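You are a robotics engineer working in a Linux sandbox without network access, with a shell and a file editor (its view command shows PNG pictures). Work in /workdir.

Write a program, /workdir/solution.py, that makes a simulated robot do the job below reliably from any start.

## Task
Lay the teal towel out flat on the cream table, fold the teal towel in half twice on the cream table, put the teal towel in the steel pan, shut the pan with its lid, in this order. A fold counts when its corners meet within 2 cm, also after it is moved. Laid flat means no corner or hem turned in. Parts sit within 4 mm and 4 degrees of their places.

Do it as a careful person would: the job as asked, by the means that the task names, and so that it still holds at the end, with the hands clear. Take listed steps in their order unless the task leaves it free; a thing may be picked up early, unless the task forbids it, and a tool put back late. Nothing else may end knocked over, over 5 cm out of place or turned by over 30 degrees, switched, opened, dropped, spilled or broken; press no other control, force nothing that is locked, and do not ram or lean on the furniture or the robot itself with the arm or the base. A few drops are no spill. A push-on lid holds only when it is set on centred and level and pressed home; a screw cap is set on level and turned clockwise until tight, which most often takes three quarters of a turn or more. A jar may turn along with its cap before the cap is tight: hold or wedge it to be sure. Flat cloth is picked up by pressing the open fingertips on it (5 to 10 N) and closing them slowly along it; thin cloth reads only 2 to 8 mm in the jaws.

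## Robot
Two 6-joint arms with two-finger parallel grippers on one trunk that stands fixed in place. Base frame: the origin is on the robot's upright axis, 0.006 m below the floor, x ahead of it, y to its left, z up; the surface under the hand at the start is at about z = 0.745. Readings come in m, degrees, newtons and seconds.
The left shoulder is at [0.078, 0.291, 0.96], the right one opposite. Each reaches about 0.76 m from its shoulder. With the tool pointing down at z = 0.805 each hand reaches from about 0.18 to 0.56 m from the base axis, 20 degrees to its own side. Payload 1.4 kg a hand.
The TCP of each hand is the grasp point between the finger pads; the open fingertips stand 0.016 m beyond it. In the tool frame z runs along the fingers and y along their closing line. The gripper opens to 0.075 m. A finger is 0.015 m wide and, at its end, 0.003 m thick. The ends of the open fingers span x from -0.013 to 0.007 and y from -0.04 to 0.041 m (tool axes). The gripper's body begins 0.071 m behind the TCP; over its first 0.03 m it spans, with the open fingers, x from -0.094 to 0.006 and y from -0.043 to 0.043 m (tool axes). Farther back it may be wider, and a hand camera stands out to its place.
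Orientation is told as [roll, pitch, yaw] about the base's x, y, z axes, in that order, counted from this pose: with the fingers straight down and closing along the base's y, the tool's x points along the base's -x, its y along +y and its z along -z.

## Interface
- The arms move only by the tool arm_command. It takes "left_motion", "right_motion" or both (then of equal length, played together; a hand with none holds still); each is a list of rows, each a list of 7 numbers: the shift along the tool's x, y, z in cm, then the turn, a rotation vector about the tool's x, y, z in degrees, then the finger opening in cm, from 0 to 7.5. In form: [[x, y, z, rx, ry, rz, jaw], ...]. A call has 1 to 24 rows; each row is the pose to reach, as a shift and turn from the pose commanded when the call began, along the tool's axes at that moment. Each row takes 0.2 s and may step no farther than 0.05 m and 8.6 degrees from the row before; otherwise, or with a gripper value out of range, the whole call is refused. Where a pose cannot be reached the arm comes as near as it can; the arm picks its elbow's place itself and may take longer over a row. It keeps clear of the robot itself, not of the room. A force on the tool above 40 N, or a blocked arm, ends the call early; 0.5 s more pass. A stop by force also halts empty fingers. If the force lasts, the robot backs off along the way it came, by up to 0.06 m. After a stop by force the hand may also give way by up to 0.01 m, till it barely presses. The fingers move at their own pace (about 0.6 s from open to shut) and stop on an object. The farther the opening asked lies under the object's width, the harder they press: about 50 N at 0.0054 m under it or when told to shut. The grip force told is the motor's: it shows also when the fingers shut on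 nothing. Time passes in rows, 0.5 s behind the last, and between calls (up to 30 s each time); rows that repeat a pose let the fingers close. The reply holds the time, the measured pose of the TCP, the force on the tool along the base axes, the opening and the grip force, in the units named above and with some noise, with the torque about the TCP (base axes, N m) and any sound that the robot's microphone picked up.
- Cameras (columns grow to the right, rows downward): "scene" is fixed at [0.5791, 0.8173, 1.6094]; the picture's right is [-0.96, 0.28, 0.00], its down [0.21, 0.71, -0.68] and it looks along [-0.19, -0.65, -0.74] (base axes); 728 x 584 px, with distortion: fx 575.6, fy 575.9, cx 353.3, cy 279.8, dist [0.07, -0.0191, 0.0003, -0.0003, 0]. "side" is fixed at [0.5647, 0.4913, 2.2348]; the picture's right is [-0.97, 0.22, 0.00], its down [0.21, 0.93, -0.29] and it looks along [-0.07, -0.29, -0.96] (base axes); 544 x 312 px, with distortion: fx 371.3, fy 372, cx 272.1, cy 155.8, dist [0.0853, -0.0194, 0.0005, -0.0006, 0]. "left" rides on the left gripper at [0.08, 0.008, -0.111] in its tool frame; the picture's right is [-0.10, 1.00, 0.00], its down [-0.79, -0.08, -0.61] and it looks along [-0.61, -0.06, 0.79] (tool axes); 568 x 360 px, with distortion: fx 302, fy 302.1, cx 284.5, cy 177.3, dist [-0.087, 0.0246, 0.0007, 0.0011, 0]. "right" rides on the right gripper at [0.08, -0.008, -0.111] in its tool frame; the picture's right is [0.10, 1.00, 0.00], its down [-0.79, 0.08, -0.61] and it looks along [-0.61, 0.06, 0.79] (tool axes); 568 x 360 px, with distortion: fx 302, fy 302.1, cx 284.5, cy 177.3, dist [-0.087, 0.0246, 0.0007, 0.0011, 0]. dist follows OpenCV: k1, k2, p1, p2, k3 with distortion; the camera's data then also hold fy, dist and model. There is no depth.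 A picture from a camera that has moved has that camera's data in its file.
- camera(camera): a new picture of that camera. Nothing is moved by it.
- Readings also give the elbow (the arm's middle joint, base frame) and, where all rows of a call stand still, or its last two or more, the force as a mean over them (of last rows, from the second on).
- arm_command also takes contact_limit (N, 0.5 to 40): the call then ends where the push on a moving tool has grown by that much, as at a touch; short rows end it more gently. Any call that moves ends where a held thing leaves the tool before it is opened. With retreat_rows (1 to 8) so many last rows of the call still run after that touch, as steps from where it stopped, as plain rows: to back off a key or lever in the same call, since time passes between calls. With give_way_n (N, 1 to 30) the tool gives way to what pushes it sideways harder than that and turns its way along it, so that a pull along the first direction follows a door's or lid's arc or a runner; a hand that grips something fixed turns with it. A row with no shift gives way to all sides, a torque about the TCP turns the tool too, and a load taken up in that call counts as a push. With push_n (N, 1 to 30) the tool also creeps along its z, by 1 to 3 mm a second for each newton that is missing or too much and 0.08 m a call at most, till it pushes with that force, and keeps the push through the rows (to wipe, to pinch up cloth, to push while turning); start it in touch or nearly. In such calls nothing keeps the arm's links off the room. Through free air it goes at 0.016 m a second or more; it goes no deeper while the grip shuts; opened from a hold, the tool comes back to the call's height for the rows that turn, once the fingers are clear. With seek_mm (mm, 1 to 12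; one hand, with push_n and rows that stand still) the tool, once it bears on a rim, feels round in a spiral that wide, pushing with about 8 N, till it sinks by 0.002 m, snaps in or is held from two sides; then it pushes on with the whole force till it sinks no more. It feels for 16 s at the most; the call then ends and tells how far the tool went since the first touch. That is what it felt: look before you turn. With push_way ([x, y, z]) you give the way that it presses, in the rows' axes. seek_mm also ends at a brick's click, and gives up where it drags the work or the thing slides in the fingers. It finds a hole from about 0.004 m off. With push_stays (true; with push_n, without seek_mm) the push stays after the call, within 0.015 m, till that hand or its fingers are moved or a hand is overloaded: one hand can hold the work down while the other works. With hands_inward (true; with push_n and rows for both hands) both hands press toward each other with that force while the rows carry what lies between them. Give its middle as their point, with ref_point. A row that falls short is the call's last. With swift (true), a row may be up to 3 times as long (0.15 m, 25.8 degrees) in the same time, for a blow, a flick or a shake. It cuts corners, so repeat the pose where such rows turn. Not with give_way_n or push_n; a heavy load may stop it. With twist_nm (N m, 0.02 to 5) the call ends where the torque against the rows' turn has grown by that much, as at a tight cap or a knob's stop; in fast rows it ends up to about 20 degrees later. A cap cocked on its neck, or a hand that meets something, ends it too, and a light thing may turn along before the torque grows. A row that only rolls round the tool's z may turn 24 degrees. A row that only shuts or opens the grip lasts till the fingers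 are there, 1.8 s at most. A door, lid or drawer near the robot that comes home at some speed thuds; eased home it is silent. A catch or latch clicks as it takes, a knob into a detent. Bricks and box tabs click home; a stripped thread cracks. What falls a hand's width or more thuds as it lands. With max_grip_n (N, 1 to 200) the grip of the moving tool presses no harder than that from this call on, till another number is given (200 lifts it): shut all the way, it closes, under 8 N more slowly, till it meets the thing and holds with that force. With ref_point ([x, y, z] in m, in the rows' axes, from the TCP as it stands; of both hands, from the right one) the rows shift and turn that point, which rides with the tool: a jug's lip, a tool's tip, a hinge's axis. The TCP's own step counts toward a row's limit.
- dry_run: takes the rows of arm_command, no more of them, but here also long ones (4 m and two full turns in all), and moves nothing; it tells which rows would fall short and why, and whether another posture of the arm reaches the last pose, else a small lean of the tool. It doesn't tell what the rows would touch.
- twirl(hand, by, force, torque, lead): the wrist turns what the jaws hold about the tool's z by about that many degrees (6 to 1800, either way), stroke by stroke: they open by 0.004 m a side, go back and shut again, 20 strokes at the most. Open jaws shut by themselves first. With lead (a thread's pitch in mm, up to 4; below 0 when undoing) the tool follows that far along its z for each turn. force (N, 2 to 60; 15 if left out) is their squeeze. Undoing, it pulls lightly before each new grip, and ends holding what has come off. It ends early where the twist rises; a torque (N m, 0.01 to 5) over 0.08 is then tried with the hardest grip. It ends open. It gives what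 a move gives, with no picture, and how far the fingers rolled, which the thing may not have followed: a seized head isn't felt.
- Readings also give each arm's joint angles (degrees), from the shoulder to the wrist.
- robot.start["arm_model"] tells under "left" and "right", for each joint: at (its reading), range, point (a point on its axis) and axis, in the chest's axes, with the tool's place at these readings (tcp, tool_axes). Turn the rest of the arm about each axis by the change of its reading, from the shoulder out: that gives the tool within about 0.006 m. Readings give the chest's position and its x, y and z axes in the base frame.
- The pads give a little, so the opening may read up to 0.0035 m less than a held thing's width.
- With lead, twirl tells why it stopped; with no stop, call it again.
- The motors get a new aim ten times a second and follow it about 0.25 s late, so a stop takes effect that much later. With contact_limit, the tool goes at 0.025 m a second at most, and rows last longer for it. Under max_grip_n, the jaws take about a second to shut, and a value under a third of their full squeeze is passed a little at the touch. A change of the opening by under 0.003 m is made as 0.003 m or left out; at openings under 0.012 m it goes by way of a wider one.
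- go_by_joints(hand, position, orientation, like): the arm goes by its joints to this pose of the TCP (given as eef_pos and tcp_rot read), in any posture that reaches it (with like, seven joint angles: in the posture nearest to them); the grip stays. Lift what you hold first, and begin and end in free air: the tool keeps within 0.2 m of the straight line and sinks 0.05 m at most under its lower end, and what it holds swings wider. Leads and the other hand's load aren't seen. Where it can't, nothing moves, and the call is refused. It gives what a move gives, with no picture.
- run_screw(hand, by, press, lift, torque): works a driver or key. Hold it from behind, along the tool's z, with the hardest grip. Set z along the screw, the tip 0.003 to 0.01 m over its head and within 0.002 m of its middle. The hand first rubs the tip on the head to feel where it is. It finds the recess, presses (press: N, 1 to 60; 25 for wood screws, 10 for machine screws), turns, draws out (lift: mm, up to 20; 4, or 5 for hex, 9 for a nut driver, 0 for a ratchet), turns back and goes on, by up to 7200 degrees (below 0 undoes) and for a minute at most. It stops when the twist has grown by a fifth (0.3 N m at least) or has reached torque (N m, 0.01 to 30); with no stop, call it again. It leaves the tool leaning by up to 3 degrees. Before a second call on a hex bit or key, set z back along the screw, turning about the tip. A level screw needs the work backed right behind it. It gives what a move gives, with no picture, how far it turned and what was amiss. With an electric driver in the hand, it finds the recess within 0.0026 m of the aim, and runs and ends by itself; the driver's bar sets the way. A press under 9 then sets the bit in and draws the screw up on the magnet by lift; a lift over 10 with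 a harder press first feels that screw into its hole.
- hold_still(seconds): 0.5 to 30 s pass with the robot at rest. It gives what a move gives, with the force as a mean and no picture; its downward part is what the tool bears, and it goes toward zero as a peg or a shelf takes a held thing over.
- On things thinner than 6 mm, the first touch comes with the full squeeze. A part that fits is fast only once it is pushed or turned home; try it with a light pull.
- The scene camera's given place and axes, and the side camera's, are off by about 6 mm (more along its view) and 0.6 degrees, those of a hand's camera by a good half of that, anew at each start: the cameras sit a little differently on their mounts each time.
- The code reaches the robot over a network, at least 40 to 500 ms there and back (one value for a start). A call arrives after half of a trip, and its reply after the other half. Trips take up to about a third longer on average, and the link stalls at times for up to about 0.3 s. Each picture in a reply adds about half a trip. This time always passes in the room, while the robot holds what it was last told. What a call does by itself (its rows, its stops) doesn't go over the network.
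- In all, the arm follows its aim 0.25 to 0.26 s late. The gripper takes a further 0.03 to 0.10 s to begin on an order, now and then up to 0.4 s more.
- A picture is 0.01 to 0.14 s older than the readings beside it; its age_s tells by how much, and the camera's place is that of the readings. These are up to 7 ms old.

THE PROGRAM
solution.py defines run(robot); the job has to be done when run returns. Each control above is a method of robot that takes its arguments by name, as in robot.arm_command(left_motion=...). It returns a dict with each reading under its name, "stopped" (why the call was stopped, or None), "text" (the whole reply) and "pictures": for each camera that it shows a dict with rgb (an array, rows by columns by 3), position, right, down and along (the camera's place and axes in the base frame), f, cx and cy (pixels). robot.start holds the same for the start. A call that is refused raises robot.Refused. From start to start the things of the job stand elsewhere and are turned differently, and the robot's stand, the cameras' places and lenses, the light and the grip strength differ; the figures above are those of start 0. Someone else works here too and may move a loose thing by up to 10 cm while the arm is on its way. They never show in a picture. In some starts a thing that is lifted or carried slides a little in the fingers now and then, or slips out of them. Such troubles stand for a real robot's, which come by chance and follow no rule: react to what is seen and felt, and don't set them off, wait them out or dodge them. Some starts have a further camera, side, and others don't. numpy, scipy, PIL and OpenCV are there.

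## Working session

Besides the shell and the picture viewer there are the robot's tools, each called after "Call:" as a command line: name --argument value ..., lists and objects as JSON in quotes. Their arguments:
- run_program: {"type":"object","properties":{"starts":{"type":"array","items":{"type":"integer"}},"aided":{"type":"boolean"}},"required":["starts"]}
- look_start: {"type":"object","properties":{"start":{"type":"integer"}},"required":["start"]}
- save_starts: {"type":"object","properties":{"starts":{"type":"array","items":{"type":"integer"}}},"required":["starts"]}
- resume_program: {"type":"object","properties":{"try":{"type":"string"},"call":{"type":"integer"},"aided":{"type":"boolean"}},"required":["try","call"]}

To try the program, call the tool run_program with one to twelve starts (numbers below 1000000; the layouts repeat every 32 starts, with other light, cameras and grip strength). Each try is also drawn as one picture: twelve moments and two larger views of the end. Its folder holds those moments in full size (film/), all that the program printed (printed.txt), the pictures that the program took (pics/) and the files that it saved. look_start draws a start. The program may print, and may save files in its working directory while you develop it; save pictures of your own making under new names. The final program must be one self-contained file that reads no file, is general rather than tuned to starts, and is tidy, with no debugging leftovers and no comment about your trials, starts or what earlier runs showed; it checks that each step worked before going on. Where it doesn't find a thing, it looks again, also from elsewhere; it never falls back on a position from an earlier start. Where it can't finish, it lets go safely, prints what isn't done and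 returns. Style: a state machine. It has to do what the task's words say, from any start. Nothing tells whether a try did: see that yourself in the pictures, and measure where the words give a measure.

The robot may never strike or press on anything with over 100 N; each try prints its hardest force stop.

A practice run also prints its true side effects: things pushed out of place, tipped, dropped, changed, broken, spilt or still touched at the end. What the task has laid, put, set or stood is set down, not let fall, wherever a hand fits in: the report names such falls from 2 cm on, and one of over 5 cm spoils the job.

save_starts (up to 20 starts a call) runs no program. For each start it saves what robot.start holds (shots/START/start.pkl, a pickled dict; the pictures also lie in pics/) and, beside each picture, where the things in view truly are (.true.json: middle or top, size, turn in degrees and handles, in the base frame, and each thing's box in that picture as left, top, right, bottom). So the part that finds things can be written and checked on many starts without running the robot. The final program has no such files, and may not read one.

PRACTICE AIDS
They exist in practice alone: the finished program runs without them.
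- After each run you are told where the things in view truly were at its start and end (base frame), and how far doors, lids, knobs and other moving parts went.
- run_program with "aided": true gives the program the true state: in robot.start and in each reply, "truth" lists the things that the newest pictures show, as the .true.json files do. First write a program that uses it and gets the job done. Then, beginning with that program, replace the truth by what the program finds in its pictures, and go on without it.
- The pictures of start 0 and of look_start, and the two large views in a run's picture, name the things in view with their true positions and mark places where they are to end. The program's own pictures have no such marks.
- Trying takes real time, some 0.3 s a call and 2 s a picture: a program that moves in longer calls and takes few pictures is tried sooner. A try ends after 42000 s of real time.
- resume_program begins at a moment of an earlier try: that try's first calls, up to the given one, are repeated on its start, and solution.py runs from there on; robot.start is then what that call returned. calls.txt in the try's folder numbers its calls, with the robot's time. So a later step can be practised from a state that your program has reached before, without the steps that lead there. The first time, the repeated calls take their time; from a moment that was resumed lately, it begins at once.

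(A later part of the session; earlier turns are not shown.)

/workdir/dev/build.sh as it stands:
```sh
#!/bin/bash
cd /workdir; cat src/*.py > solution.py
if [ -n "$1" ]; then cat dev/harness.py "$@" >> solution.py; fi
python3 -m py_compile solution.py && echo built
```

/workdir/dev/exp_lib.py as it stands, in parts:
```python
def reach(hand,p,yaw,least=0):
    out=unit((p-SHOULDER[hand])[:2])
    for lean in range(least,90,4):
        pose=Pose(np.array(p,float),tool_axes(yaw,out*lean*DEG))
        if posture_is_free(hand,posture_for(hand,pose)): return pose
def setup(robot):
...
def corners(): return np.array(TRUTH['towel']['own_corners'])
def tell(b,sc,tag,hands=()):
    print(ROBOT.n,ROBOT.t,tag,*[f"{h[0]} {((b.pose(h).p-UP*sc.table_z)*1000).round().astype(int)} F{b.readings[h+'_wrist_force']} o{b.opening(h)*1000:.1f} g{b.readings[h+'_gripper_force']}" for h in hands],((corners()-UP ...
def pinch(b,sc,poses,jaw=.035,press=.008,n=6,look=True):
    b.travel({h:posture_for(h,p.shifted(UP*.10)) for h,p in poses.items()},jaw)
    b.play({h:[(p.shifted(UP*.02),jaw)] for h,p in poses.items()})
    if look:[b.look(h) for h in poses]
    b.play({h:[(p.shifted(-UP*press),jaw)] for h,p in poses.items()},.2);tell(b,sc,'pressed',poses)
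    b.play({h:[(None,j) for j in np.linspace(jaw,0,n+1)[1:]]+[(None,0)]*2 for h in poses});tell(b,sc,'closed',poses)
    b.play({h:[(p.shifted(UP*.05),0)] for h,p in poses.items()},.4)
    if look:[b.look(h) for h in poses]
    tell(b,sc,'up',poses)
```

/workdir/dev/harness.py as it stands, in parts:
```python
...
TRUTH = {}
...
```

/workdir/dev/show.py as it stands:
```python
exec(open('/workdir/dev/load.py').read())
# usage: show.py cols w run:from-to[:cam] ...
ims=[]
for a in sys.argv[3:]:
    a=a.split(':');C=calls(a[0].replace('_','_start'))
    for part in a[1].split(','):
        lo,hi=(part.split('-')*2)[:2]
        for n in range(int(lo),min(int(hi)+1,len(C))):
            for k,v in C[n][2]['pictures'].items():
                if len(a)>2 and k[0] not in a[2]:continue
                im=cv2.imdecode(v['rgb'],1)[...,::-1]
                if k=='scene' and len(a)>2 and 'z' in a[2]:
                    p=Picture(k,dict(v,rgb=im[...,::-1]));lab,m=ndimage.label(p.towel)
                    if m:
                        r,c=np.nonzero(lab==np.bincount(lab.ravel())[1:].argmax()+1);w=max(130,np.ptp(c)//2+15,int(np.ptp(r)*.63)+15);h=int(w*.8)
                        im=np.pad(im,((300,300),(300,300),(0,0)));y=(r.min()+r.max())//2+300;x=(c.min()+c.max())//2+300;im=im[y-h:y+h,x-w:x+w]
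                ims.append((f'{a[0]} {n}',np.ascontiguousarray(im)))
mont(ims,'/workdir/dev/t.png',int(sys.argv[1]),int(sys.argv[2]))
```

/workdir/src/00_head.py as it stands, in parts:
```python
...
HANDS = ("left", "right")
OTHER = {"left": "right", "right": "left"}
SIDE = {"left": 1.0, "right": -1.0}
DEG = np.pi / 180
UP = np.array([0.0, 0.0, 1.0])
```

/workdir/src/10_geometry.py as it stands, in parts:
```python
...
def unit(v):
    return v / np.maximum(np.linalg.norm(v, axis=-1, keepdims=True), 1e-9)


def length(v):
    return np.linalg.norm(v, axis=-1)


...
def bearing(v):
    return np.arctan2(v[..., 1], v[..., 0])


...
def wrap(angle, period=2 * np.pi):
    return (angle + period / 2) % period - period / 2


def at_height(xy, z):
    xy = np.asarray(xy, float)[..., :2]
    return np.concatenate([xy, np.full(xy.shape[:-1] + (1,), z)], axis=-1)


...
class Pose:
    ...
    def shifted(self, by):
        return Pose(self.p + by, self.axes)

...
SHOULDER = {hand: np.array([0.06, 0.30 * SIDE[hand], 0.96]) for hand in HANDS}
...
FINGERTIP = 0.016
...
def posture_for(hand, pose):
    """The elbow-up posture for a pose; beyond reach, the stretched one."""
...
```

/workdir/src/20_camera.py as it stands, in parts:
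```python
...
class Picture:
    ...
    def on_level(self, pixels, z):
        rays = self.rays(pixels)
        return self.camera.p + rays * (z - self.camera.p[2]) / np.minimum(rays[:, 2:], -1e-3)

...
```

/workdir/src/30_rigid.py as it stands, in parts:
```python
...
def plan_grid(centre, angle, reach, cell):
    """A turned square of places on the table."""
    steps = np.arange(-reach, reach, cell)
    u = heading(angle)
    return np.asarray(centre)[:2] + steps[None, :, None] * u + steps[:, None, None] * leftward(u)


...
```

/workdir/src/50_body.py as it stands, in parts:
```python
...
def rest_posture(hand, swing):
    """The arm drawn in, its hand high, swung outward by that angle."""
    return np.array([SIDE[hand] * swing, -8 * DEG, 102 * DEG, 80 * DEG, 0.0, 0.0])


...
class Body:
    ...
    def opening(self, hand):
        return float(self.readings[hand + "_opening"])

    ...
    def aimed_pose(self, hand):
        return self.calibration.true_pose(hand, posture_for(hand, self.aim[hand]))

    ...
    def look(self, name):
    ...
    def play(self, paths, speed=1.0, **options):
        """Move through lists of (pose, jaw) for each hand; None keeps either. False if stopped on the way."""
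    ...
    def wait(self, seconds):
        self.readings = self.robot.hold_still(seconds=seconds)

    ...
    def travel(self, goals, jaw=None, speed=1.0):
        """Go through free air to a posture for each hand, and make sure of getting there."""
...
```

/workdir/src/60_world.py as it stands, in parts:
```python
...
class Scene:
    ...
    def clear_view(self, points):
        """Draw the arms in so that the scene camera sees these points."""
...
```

View /workdir/dev/t.png

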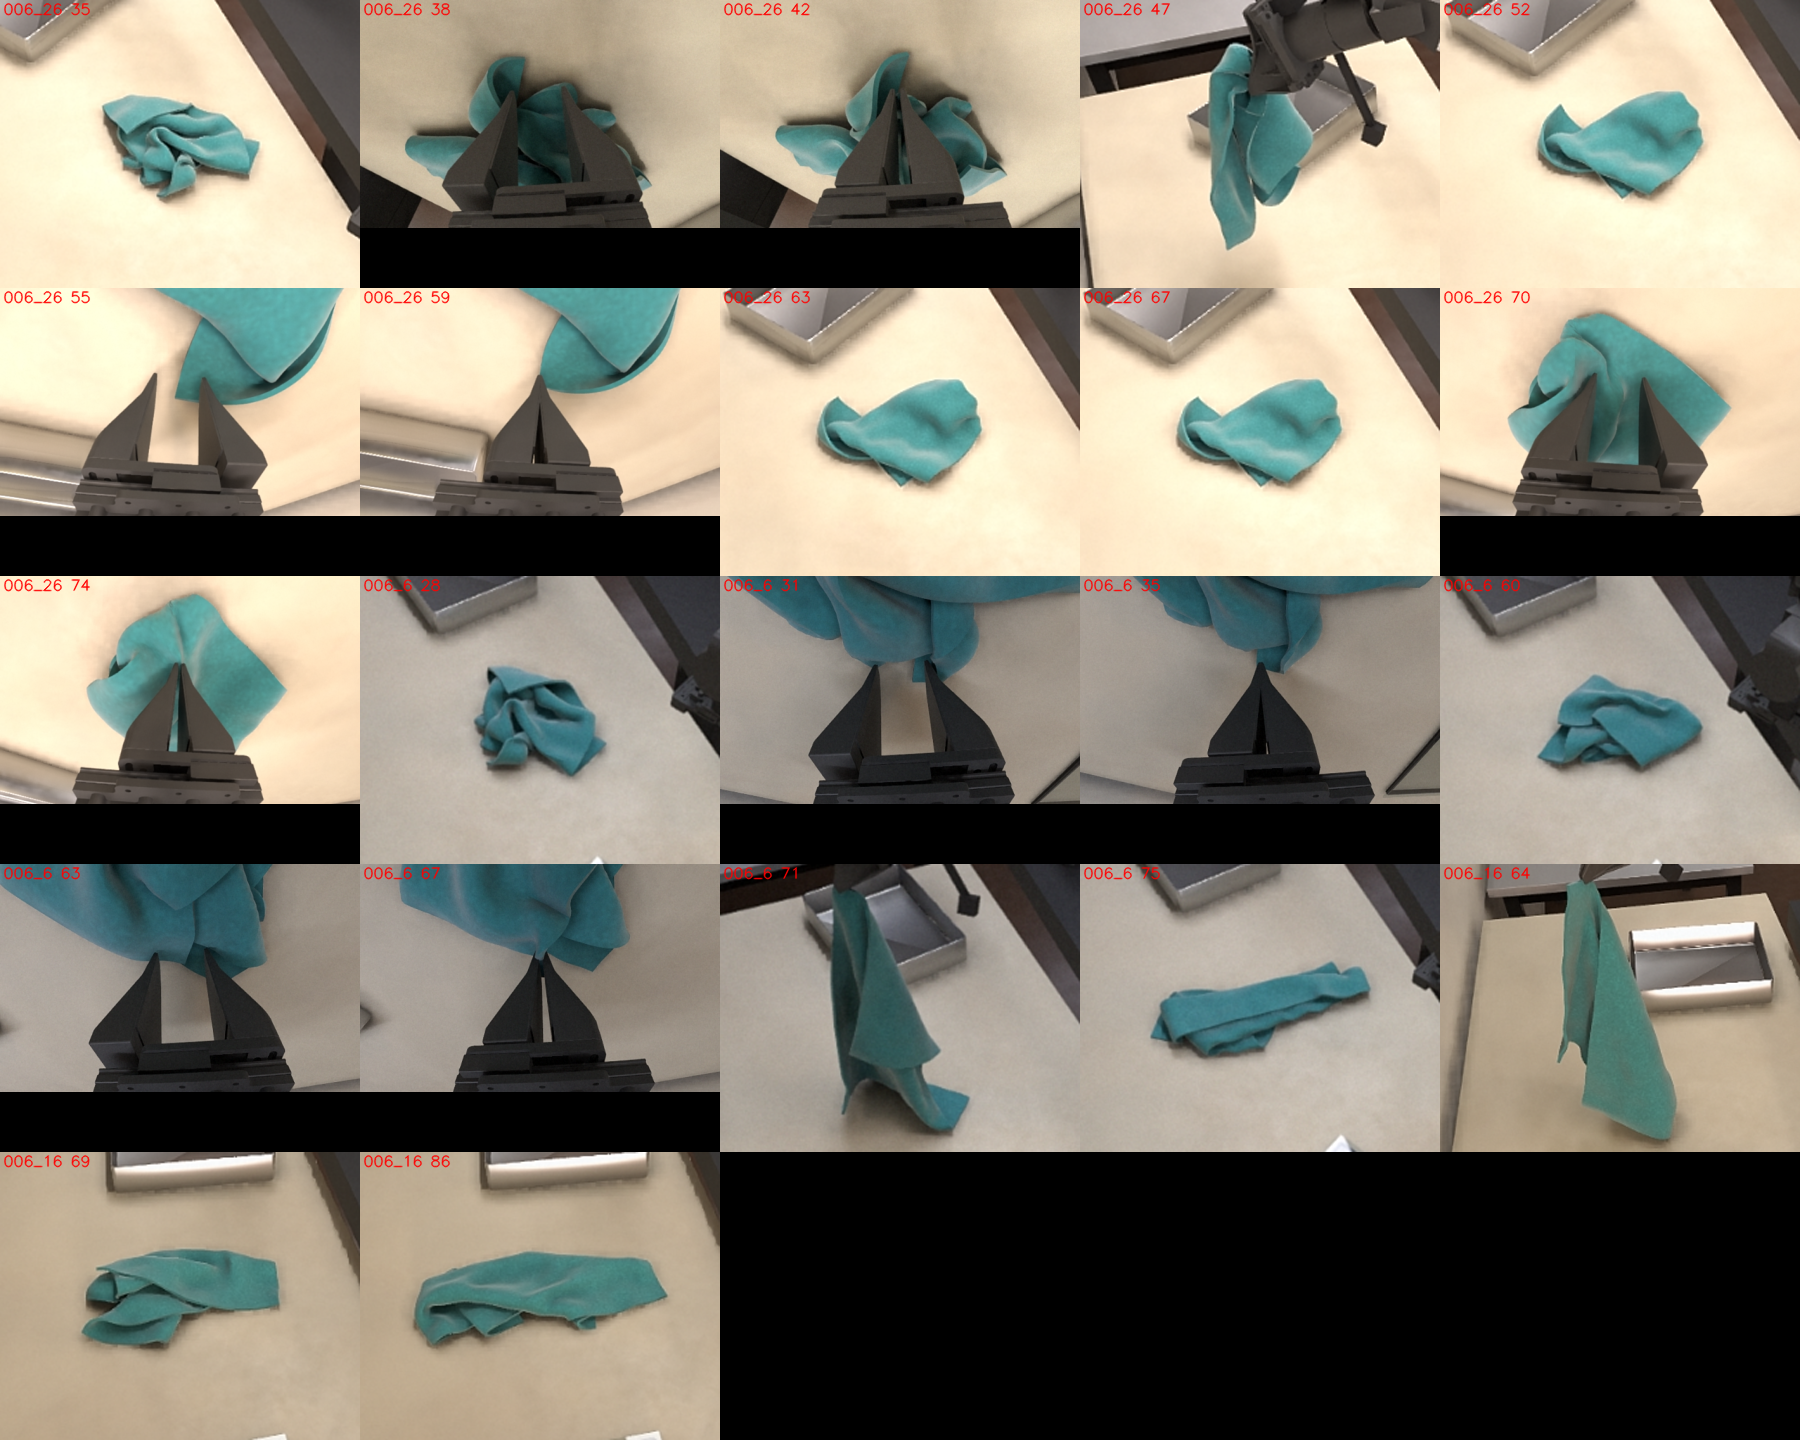

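```bash
cd /workdir; python3 - <<'E'
s=open('dev/exp_lib.py').read()
s=s.replace("for j in np.linspace(jaw,0,n+1)[1:]]+[(None,0)]*2","for j in np.linspace(jaw,.012,n)[1:]]+[(None,0)]").replace("jaw=.035,press=.008,n=6","jaw=.03,press=.008,n=4").replace("range(least,90,4)","range(least,110,4)")
s+='''
def grip_at(h,xy,z,close):
    p=at_height(xy,z+FINGERTIP);az=bearing((p-SHOULDER[h])[:2]);yaw=az+wrap(close+np.pi/2-az,np.pi)
    pose=reach(h,p,yaw)
    if pose is not None and abs(pose.axes[2,1])>.12: pose=reach(h,p,az)
    return pose or reach(h,p,-SIDE[h]*np.pi/2)
def radial(h,p,least=0):
    p=np.array(p,float);return reach(h,p,bearing((p-SHOULDER[h])[:2]),least)
'''
open('dev/exp_lib.py','w').write(s)
E
cat > dev/exp_a.py <<'E'
@logged
def run(robot):
    b,sc=setup(robot);z=sc.table_z;mid=(sc.places['lid'].p[1]+sc.places['pan'].p[1])/2
    area=at_height(plan_grid((.42,mid),0,.28,.07).reshape(-1,2),z)
    sc.clear_view(area);b.look('scene')
    c=corners()[3];out=unit((c-TRUTH['towel']['centre'])[:2]);h='left'
    pinch(b,sc,{h:grip_at(h,c[:2]-out*.03,z,bearing(out)+np.pi/2)})
    for it in range(4):
        s=SIDE[h];o=OTHER[h];top=np.array([.40,mid*.5-s*.05,z+.6])
        if it==0:b.play({h:[(b.aimed_pose(h).shifted(UP*.12),0)]})
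        b.travel({h:posture_for(h,radial(h,top))},speed=.8);b.wait(1);b.look('scene');tell(b,sc,'hang',[h])
        k=corners()[:,2].argmin();L=top[2]-corners()[k,2];print('L',L)
        path=[radial(h,[top[0],top[1]+s*dy,z+zz],l) for dy,zz,l in((0,L+.01,50),(.12,L-.04,50),(.55*L,.65*L,40),(.85*L+.06,.4*L,30))]
        b.play({h:[(q,0) for q in path]},.7);b.look('scene');tell(b,sc,'dragged',[h])
        k=(corners()[:,1]*s).argmin();c=corners()[k]
        b.travel({o:posture_for(o,radial(o,[c[0],c[1],z+.2]))},.075);p=b.look(o)
        r,cc=np.nonzero(p.towel);P=p.on_level(np.c_[cc,r],z+.004)[:,:2];out=unit(c[:2]-P[length(P-c[:2])<.05].mean(0))
        pinch(b,sc,{o:grip_at(o,c[:2]-out*.028,z,bearing(out)+np.pi/2*(it%2))})
        if b.opening(o)<.001:
            b.travel({o:rest_posture(o,10*DEG)},.075);continue
        if L>.46:break
        b.play({o:[(radial(o,[.4,mid*.5-s*.05,z+.42],40),0)],h:[(radial(h,[.4,mid*.5+s*.17,z+.25],30),0)]},.7)
        b.play({h:[(None,.06),(None,.06)]});b.travel({h:rest_posture(h,10*DEG)},.075)
    def both(x,zz,half,lean): return {h:reach(h,np.array([x,mid+SIDE[h]*half,z+zz]),-SIDE[h]*.3,lean) for h in HANDS}
    def go(steps,speed,jaw=0,**kw): b.play({h:[(both(*st)[h],jaw) for st in steps] for h in HANDS},speed,**kw)
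    half=(L-.035)/2
    go([(.45,.33,half-.04,30),(.55,.35,half,40)],.7);b.wait(1);b.look('scene');tell(b,sc,'diag',HANDS)
    go([(.58,.27,half,40),(.5,.2,half,30),(.33,.04,half,20)],.7);go([(.33,.04,half,20),(.33,.04,half,20),(.32,.14,half,20)],.7,.04)
    sc.clear_view(area);b.look('scene');tell(b,sc,'laid')
E
dev/build.sh dev/exp_lib.py dev/exp_a.py
```

```text
built
```

Call:
run_program --starts '[26,6,30,16]' --aided true

```text
start 26: the program ran to its end; ended at 132 s after 71 calls; force stops 0; side effects: none; picture: runs/007_start26/film.png
truly, at the start (base frame, m): teal towel middle [0.387, -0.038, 0.754], its own corners [[0.438, 0.053, 0.736], [0.427, -0.109, 0.735], [0.454, -0.046, 0.782], [0.241, 0.007, 0.735]], 26% lying open; cream table top [0.527, -0.069, 0.732], turned -89.0 degrees; steel pan top [0.502, -0.488, 0.736], turned 124.0 degrees; steel pan middle [0.502, -0.488, 0.762], turned 124.0 degrees; clear pan lid middle [0.529, 0.396, 0.752], turned -90.0 degrees
truly, at the end (base frame, m): teal towel middle [0.339, -0.241, 0.744], its own corners [[0.325, -0.222, 0.735], [0.292, -0.434, 0.735], [0.166, -0.359, 0.742], [0.414, -0.006, 0.735]], 45% lying open; cream table top [0.527, -0.069, 0.732], turned -89.0 degrees; steel pan top [0.502, -0.488, 0.736], turned 124.0 degrees; steel pan middle [0.502, -0.488, 0.762], turned 124.0 degrees; clear pan lid middle [0.529, 0.396, 0.752], turned -90.0 degrees
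)
    ~~~~~^^^^^^^^^^^^^^^^^^^^^^^^^^^^^^^^^^^^^^^^^^^^^^^^^^^^^^^^^^^^^^^^^^
  File "solution.py", line 895, in pinch
    b.travel({h:posture_for(h,p.shifted(UP*.10)) for h,p in poses.items()},jaw)
                              ^^^^^^^^^
AttributeError: 'NoneType' object has no attribute 'shifted'

start 6: the program ran to its end; ended at 82 s after 44 calls; force stops 0; side effects: face towel is still touched; picture: runs/007_start6/film.png
truly, at the start (base frame, m): teal towel middle [0.446, 0.102, 0.765], its own corners [[0.538, 0.165, 0.749], [0.473, 0.026, 0.755], [0.47, 0.082, 0.807], [0.335, 0.195, 0.746]], 26% lying open; cream table top [0.537, 0.115, 0.743], turned -87.0 degrees; steel pan top [0.464, -0.326, 0.747], turned 12.0 degrees; steel pan middle [0.464, -0.326, 0.773], turned 12.0 degrees; clear pan lid middle [0.502, 0.563, 0.763], turned -61.0 degrees
truly, at the end (base frame, m): teal towel middle [0.457, 0.182, 0.776], its own corners [[0.465, 0.112, 0.746], [0.534, 0.023, 0.772], [0.363, 0.179, 0.753], [0.395, 0.203, 0.746]], 30% lying open; cream table top [0.537, 0.115, 0.743], turned -87.0 degrees; steel pan top [0.464, -0.326, 0.747], turned 12.0 degrees; steel pan middle [0.464, -0.326, 0.773], turned 12.0 degrees; clear pan lid middle [0.502, 0.563, 0.763], turned -61.0 degrees
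solution.py:927: RuntimeWarning: Mean of empty slice.
  r,cc=np.nonzero(p.towel);P=p.on_level(np.c_[cc,r],z+.004)[:,:2];out=unit(c[:2]-P[length(P-c[:2])<.05].mean(0))
  ret = um.true_divide(
)
    ~~~~~^^^^^^^^^^^^^^^^^^^^^^^^^^^^^^^^^^^^^^^^^^^^^^^^^^^^^^^^^^^^^^^^^^
  File "solution.py", line 895, in pinch
    b.travel({h:posture_for(h,p.shifted(UP*.10)) for h,p in poses.items()},jaw)
                              ^^^^^^^^^
AttributeError: 'NoneType' object has no attribute 'shifted'

start 30: the program ran to its end; ended at 208 s after 109 calls; force stops 0; side effects: none; picture: runs/007_start30/film.png
truly, at the start (base frame, m): teal towel middle [0.418, 0.011, 0.766], its own corners [[0.469, 0.109, 0.751], [0.446, -0.055, 0.748], [0.439, 0.0, 0.811], [0.273, 0.053, 0.749]], 29% lying open; cream table top [0.489, 0.008, 0.746], turned -82.0 degrees; steel pan top [0.514, -0.405, 0.75], turned 2.0 degrees; steel pan middle [0.514, -0.405, 0.776], turned 2.0 degrees; clear pan lid middle [0.4, 0.404, 0.766], turned -43.0 degrees
truly, at the end (base frame, m): teal towel middle [0.432, -0.238, 0.785], its own corners [[0.525, -0.175, 0.748], [0.411, -0.257, 0.801], [0.35, -0.258, 0.782], [0.522, -0.152, 0.749]], 19% lying open; cream table top [0.489, 0.008, 0.746], turned -82.0 degrees; steel pan top [0.468, -0.378, 0.75], turned 12.0 degrees; steel pan middle [0.468, -0.378, 0.776], turned 12.0 degrees; clear pan lid middle [0.4, 0.404, 0.766], turned -43.0 degrees

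start 16: the program ran to its end; ended at 208 s after 110 calls; force stops 0; side effects: none; picture: runs/007_start16/film.png
truly, at the start (base frame, m): teal towel middle [0.424, -0.037, 0.768], its own corners [[0.522, -0.009, 0.749], [0.395, -0.115, 0.747], [0.477, -0.102, 0.764], [0.356, 0.097, 0.748]], 25% lying open; cream table top [0.504, -0.022, 0.745], turned -89.0 degrees; steel pan top [0.384, -0.343, 0.749], turned 87.0 degrees; steel pan middle [0.384, -0.343, 0.775], turned 87.0 degrees; clear pan lid middle [0.496, 0.428, 0.765], turned -89.0 degrees
truly, at the end (base frame, m): teal towel middle [0.46, -0.216, 0.775], its own corners [[0.55, -0.119, 0.748], [0.52, -0.349, 0.753], [0.269, -0.261, 0.783], [0.437, -0.082, 0.748]], 33% lying open; cream table top [0.504, -0.022, 0.745], turned -89.0 degrees; steel pan top [0.381, -0.326, 0.749], turned 86.0 degrees; steel pan middle [0.381, -0.326, 0.775], turned 86.0 degrees; clear pan lid middle [0.496, 0.428, 0.765], turned -89.0 degrees
```

```bash
cd /workdir; for s in 26 6 30 16; do grep -v "pressed\|closed\|calls" runs/007_start$s/log.txt | cut -c1-200; done;  python3 dev/show.py 7 270 007_26:36-200:sz 007_6:29-200:sz 007_30:34-200:sz 007_16:36-200:sz
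```

```text
42 80.8 up l [270  -1  62] F[-1.4, 1.5, -1.8] o2.5 g59.1 [[438, 53, 7], [427, -109, 4], [446, -48, 58], [231, 4, 4]] 0.27
47 88.5 hang l [401 -72 602] F[1.0, -0.6, 1.4] o2.3 g59.0 [[385, -144, 272], [378, -179, 233], [365, -13, 385], [407, -31, 458]] 0.14
L 0.3673613434047007
49 93.4 dragged l [404 280 149] F[1.1, -1.0, 1.6] o2.3 g59.0 [[422, -11, 4], [440, -73, 12], [280, 172, 5], [329, 263, 6]] 0.39
58 108.6 up r [439 -46  63] F[-0.5, 0.2, -0.7] o4.3 g15.3 [[422, -12, 4], [436, -53, 31], [277, 164, 5], [329, 263, 5]] 0.38
67 125.2 hang l [394 -67 600] F[-1.2, 1.8, -2.2] o75.0 g0.0 [[324, -222, 4], [271, -343, 259], [153, -330, 30], [414, -5, 4]] 0.35
L 0.5963613434047007
69 130.7 dragged l [396 494 234] F[-0.9, -0.9, 0.2] o0.0 g45.3 [[324, -222, 4], [271, -343, 259], [153, -332, 30], [414, -5, 4]] 0.35
Traceback (most recent call last):
  File "solution.py", line 866, in go
    ROBOT = Logged(robot); fn(ROBOT)
                           ~~^^^^^^^
  File "solution.py", line 928, in run
    pinch(b,sc,{o:grip_at(o,c[:2]-out*.028,z,bearing(out)+np.pi/2*(it%2))})
    ~~~~~^^^^^^^^^^^^^^^^^^^^^^^^^^^^^^^^^^^^^^^^^^^^^^^^^^^^^^^^^^^^^^^^^^
  File "solution.py", line 895, in pinch
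    b.travel({h:posture_for(h,p.shifted(UP*.10)) for h,p in poses.items()},jaw)
                              ^^^^^^^^^
AttributeError: 'NoneType' object has no attribute 'shifted'
real 199 cpu 8
   STOP 33 stopped in row 3 (left hand): the held thing left the tool; the commanded pose is now the measured one
35 65.8 up l [357 176  60] F[-0.4, -0.6, -1.5] o3.4 g53.7 [[538, 165, 7], [472, 26, 14], [464, 83, 65], [328, 192, 4]] 0.26
40 73.2 hang l [399  12 604] F[-1.6, 1.1, -2.7] o3.4 g54.1 [[480, 58, 334], [485, -78, 305], [321, -1, 396], [403, 34, 469]] 0.15
L 0.2950320474814483
42 78.5 dragged l [412 305 121] F[4.0, -0.1, -0.8] o3.4 g54.1 [[465, 112, 4], [534, 23, 30], [363, 179, 12], [395, 203, 4]] 0.3
Traceback (most recent call last):
  File "solution.py", line 866, in go
    ROBOT = Logged(robot); fn(ROBOT)
                           ~~^^^^^^^
  File "solution.py", line 928, in run
    pinch(b,sc,{o:grip_at(o,c[:2]-out*.028,z,bearing(out)+np.pi/2*(it%2))})
    ~~~~~^^^^^^^^^^^^^^^^^^^^^^^^^^^^^^^^^^^^^^^^^^^^^^^^^^^^^^^^^^^^^^^^^^
  File "solution.py", line 895, in pinch
    b.travel({h:posture_for(h,p.shifted(UP*.10)) for h,p in poses.items()},jaw)
                              ^^^^^^^^^
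AttributeError: 'NoneType' object has no attribute 'shifted'
real 111 cpu 7
   STOP 39 stopped in row 4 (left hand): the held thing left the tool; the commanded pose is now the measured one
40 72.4 up l [300  45  63] F[0.2, 0.0, -0.4] o0.0 g42.2 [[469, 109, 4], [446, -55, 1], [438, -1, 61], [270, 52, 2]] 0.3
45 81.0 hang l [398 -52 600] F[-1.0, 0.5, -2.1] o0.0 g42.5 [[469, 109, 4], [446, -55, 1], [438, -1, 61], [270, 52, 2]] 0.3
L 0.5985194514900525
47 86.7 dragged l [401 515 240] F[-0.6, -0.9, 0.6] o0.0 g42.4 [[469, 109, 4], [446, -55, 1], [438, -1, 61], [270, 52, 2]] 0.3
56 100.2 up r [468 -39  62] F[2.0, 0.2, -1.5] o0.0 g42.2 [[469, 109, 4], [450, -45, 2], [443, -4, 51], [271, 49, 2]] 0.3
60 111.1 hang l [397 -51 601] F[-0.4, 2.0, -1.6] o0.0 g42.2 [[469, 109, 4], [450, -45, 2], [443, -4, 51], [271, 49, 2]] 0.3
L 0.5975194514900525
62 116.8 dragged l [400 512 240] F[1.4, -0.7, 1.0] o0.0 g42.4 [[469, 109, 4], [450, -45, 2], [443, -4, 51], [271, 49, 2]] 0.3
71 128.4 up r [454 -44  45] F[-0.1, -0.9, -0.1] o0.0 g39.6 [[468, 110, 4], [447, -44, 3], [446, -14, 48], [271, 48, 2]] 0.3
75 139.3 hang l [397 -53 603] F[-0.6, -0.5, -0.6] o0.0 g42.8 [[468, 110, 4], [447, -44, 2], [435, -10, 43], [271, 48, 2]] 0.31
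L 0.5975194514900525
77 145.1 dragged l [400 511 241] F[-4.3, -2.6, -1.5] o0.0 g42.0 [[468, 110, 4], [447, -44, 2], [435, -10, 43], [271, 48, 2]] 0.31
   STOP 85 stopped in row 4 (right hand): the held thing left the tool; the commanded pose is now the measured one
86 164.0 up r [469 -26  63] F[1.3, -0.5, -0.1] o0.0 g42.5 [[468, 110, 4], [448, -45, 2], [436, -12, 43], [271, 48, 2]] 0.31
91 175.8 hang l [400 -54 597] F[-0.9, -0.1, -0.2] o0.0 g42.3 [[468, 110, 4], [448, -45, 2], [436, -12, 43], [271, 48, 2]] 0.31
L 0.5975194514900525
93 181.5 dragged l [401 511 237] F[1.3, 0.0, 1.0] o0.0 g42.4 [[468, 110, 4], [448, -45, 2], [436, -12, 43], [271, 48, 2]] 0.31
   STOP 100 stopped in row 2 (right hand): the held thing left the tool; the commanded pose is now the measured one
102 192.3 up r [453 -40  42] F[4.1, 2.5, -0.9] o4.6 g15.0 [[469, 110, 3], [423, -45, 5], [424, -21, 46], [271, 46, 2]] 0.3
105 198.2 diag l [545 270 348] F[-3.3, -0.6, -1.1] o0.0 g42.8 r [ 546 -283  341] F[-1.1, -0.5, -1.1] o4.4 g14.0 [[583, -214, 1], [527, -274, 231], [496, -253, 247], [590, -199, 2]] 0.14
109 207.1 laid [[525, -175, 1], [411, -257, 54], [350, -258, 35], [522, -152, 2]] 0.19
real 265 cpu 8
42 78.1 up l [369  71  63] F[0.2, 0.3, -1.5] o0.0 g38.4 [[522, -9, 4], [395, -115, 2], [474, -101, 22], [352, 96, 3]] 0.25
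46 84.3 hang l [401 -28 594] F[-0.4, 0.8, -2.8] o0.0 g39.3 [[522, -9, 4], [395, -115, 2], [474, -101, 22], [352, 96, 3]] 0.25
L 0.5977399320952835
48 89.6 dragged l [397 539 239] F[-2.3, -1.5, -0.6] o0.0 g38.7 [[522, -9, 4], [395, -115, 2], [474, -101, 22], [352, 96, 3]] 0.25
57 104.5 up r [ 422 -122   62] F[-0.7, -0.4, -1.5] o0.7 g0.0 [[522, -8, 4], [399, -115, 2], [480, -109, 21], [351, 96, 3]] 0.25
61 114.5 hang l [402 -26 598] F[-0.2, 0.5, -1.0] o0.0 g38.4 [[522, -8, 4], [399, -115, 2], [480, -109, 21], [351, 96, 3]] 0.25
L 0.5977399320952835
63 119.8 dragged l [399 538 239] F[-1.5, -1.8, -1.4] o0.0 g39.2 [[522, -8, 4], [399, -115, 2], [480, -109, 21], [351, 96, 3]] 0.25
72 134.3 up r [ 423 -120   61] F[-4.8, -2.7, -0.4] o0.1 g0.0 [[522, -8, 4], [396, -115, 2], [477, -115, 12], [351, 95, 3]] 0.26
76 143.9 hang l [401 -27 599] F[-0.6, 1.0, -2.3] o0.0 g38.7 [[522, -8, 4], [396, -115, 2], [477, -115, 12], [351, 95, 3]] 0.26
L 0.5977399320952835
78 149.2 dragged l [398 535 237] F[-3.4, -3.8, -1.9] o0.0 g38.0 [[522, -8, 4], [396, -115, 2], [477, -115, 12], [351, 95, 3]] 0.26
87 164.1 up r [ 420 -124   63] F[0.1, -0.2, -1.3] o0.0 g38.6 [[523, -7, 4], [403, -117, 2], [486, -114, 16], [350, 94, 3]] 0.27
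91 174.1 hang l [399 -26 601] F[0.2, 0.4, 0.1] o0.0 g38.8 [[523, -7, 4], [403, -117, 2], [486, -114, 16], [350, 94, 3]] 0.27
L 0.5977399320952835
93 179.4 dragged l [398 538 240] F[-1.9, -3.1, -1.1] o0.0 g38.6 [[523, -7, 4], [403, -117, 2], [486, -114, 16], [350, 94, 3]] 0.27
102 193.9 up r [ 427 -120   61] F[-0.6, -0.9, -2.6] o4.2 g15.6 [[523, -7, 4], [399, -117, 2], [479, -120, 53], [350, 94, 3]] 0.26
105 198.8 diag l [552 323 351] F[1.6, -0.2, 1.3] o0.0 g38.6 r [ 546 -235  347] F[-2.8, -0.6, -3.3] o4.0 g15.7 [[548, -117, 3], [569, -274, 91], [584, -208, 370], [445, -90, 2]] 0.21
110 207.9 laid [[550, -119, 3], [520, -349, 8], [269, -261, 38], [437, -82, 3]] 0.33
real 305 cpu 8
```

View /workdir/dev/t.png

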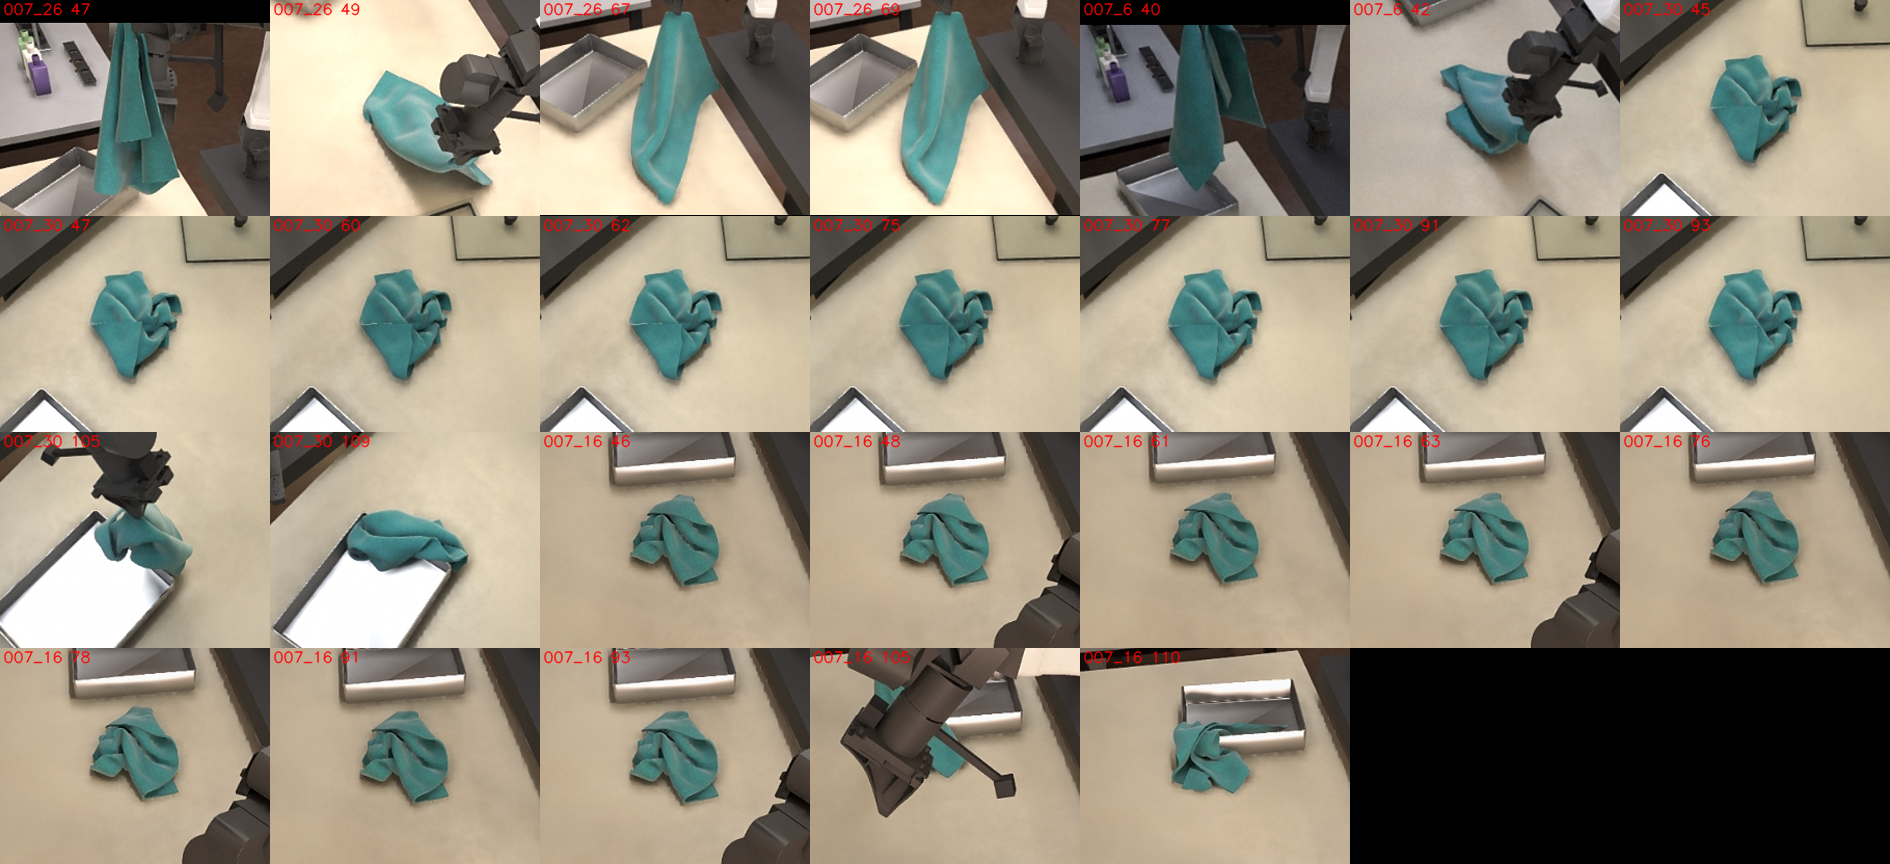

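```bash
cd /workdir && ls && wc -l src/*.py dev/*.py && cat dev/build.sh
```

```text
__pycache__
dev
pics
runs
shots
solution.py
src
start0
   21 src/00_head.py
  181 src/10_geometry.py
  102 src/20_camera.py
  181 src/30_rigid.py
   90 src/40_calibration.py
  161 src/50_body.py
  102 src/60_world.py
   42 dev/base0.py
   47 dev/err1.py
   18 dev/err2.py
   29 dev/exp_a.py
    5 dev/exp_cal.py
   39 dev/exp_lib.py
   33 dev/harness.py
   15 dev/ik0.py
   28 dev/kin.py
   35 dev/load.py
   17 dev/mont.py
   13 dev/overview.py
   18 dev/show.py
   19 dev/t1.py
   16 dev/t2.py
    9 dev/t3.py
 1221 total
#!/bin/bash
cd /workdir; cat src/*.py > solution.py
if [ -n "$1" ]; then cat dev/harness.py "$@" >> solution.py; fi
python3 -m py_compile solution.py && echo built
```

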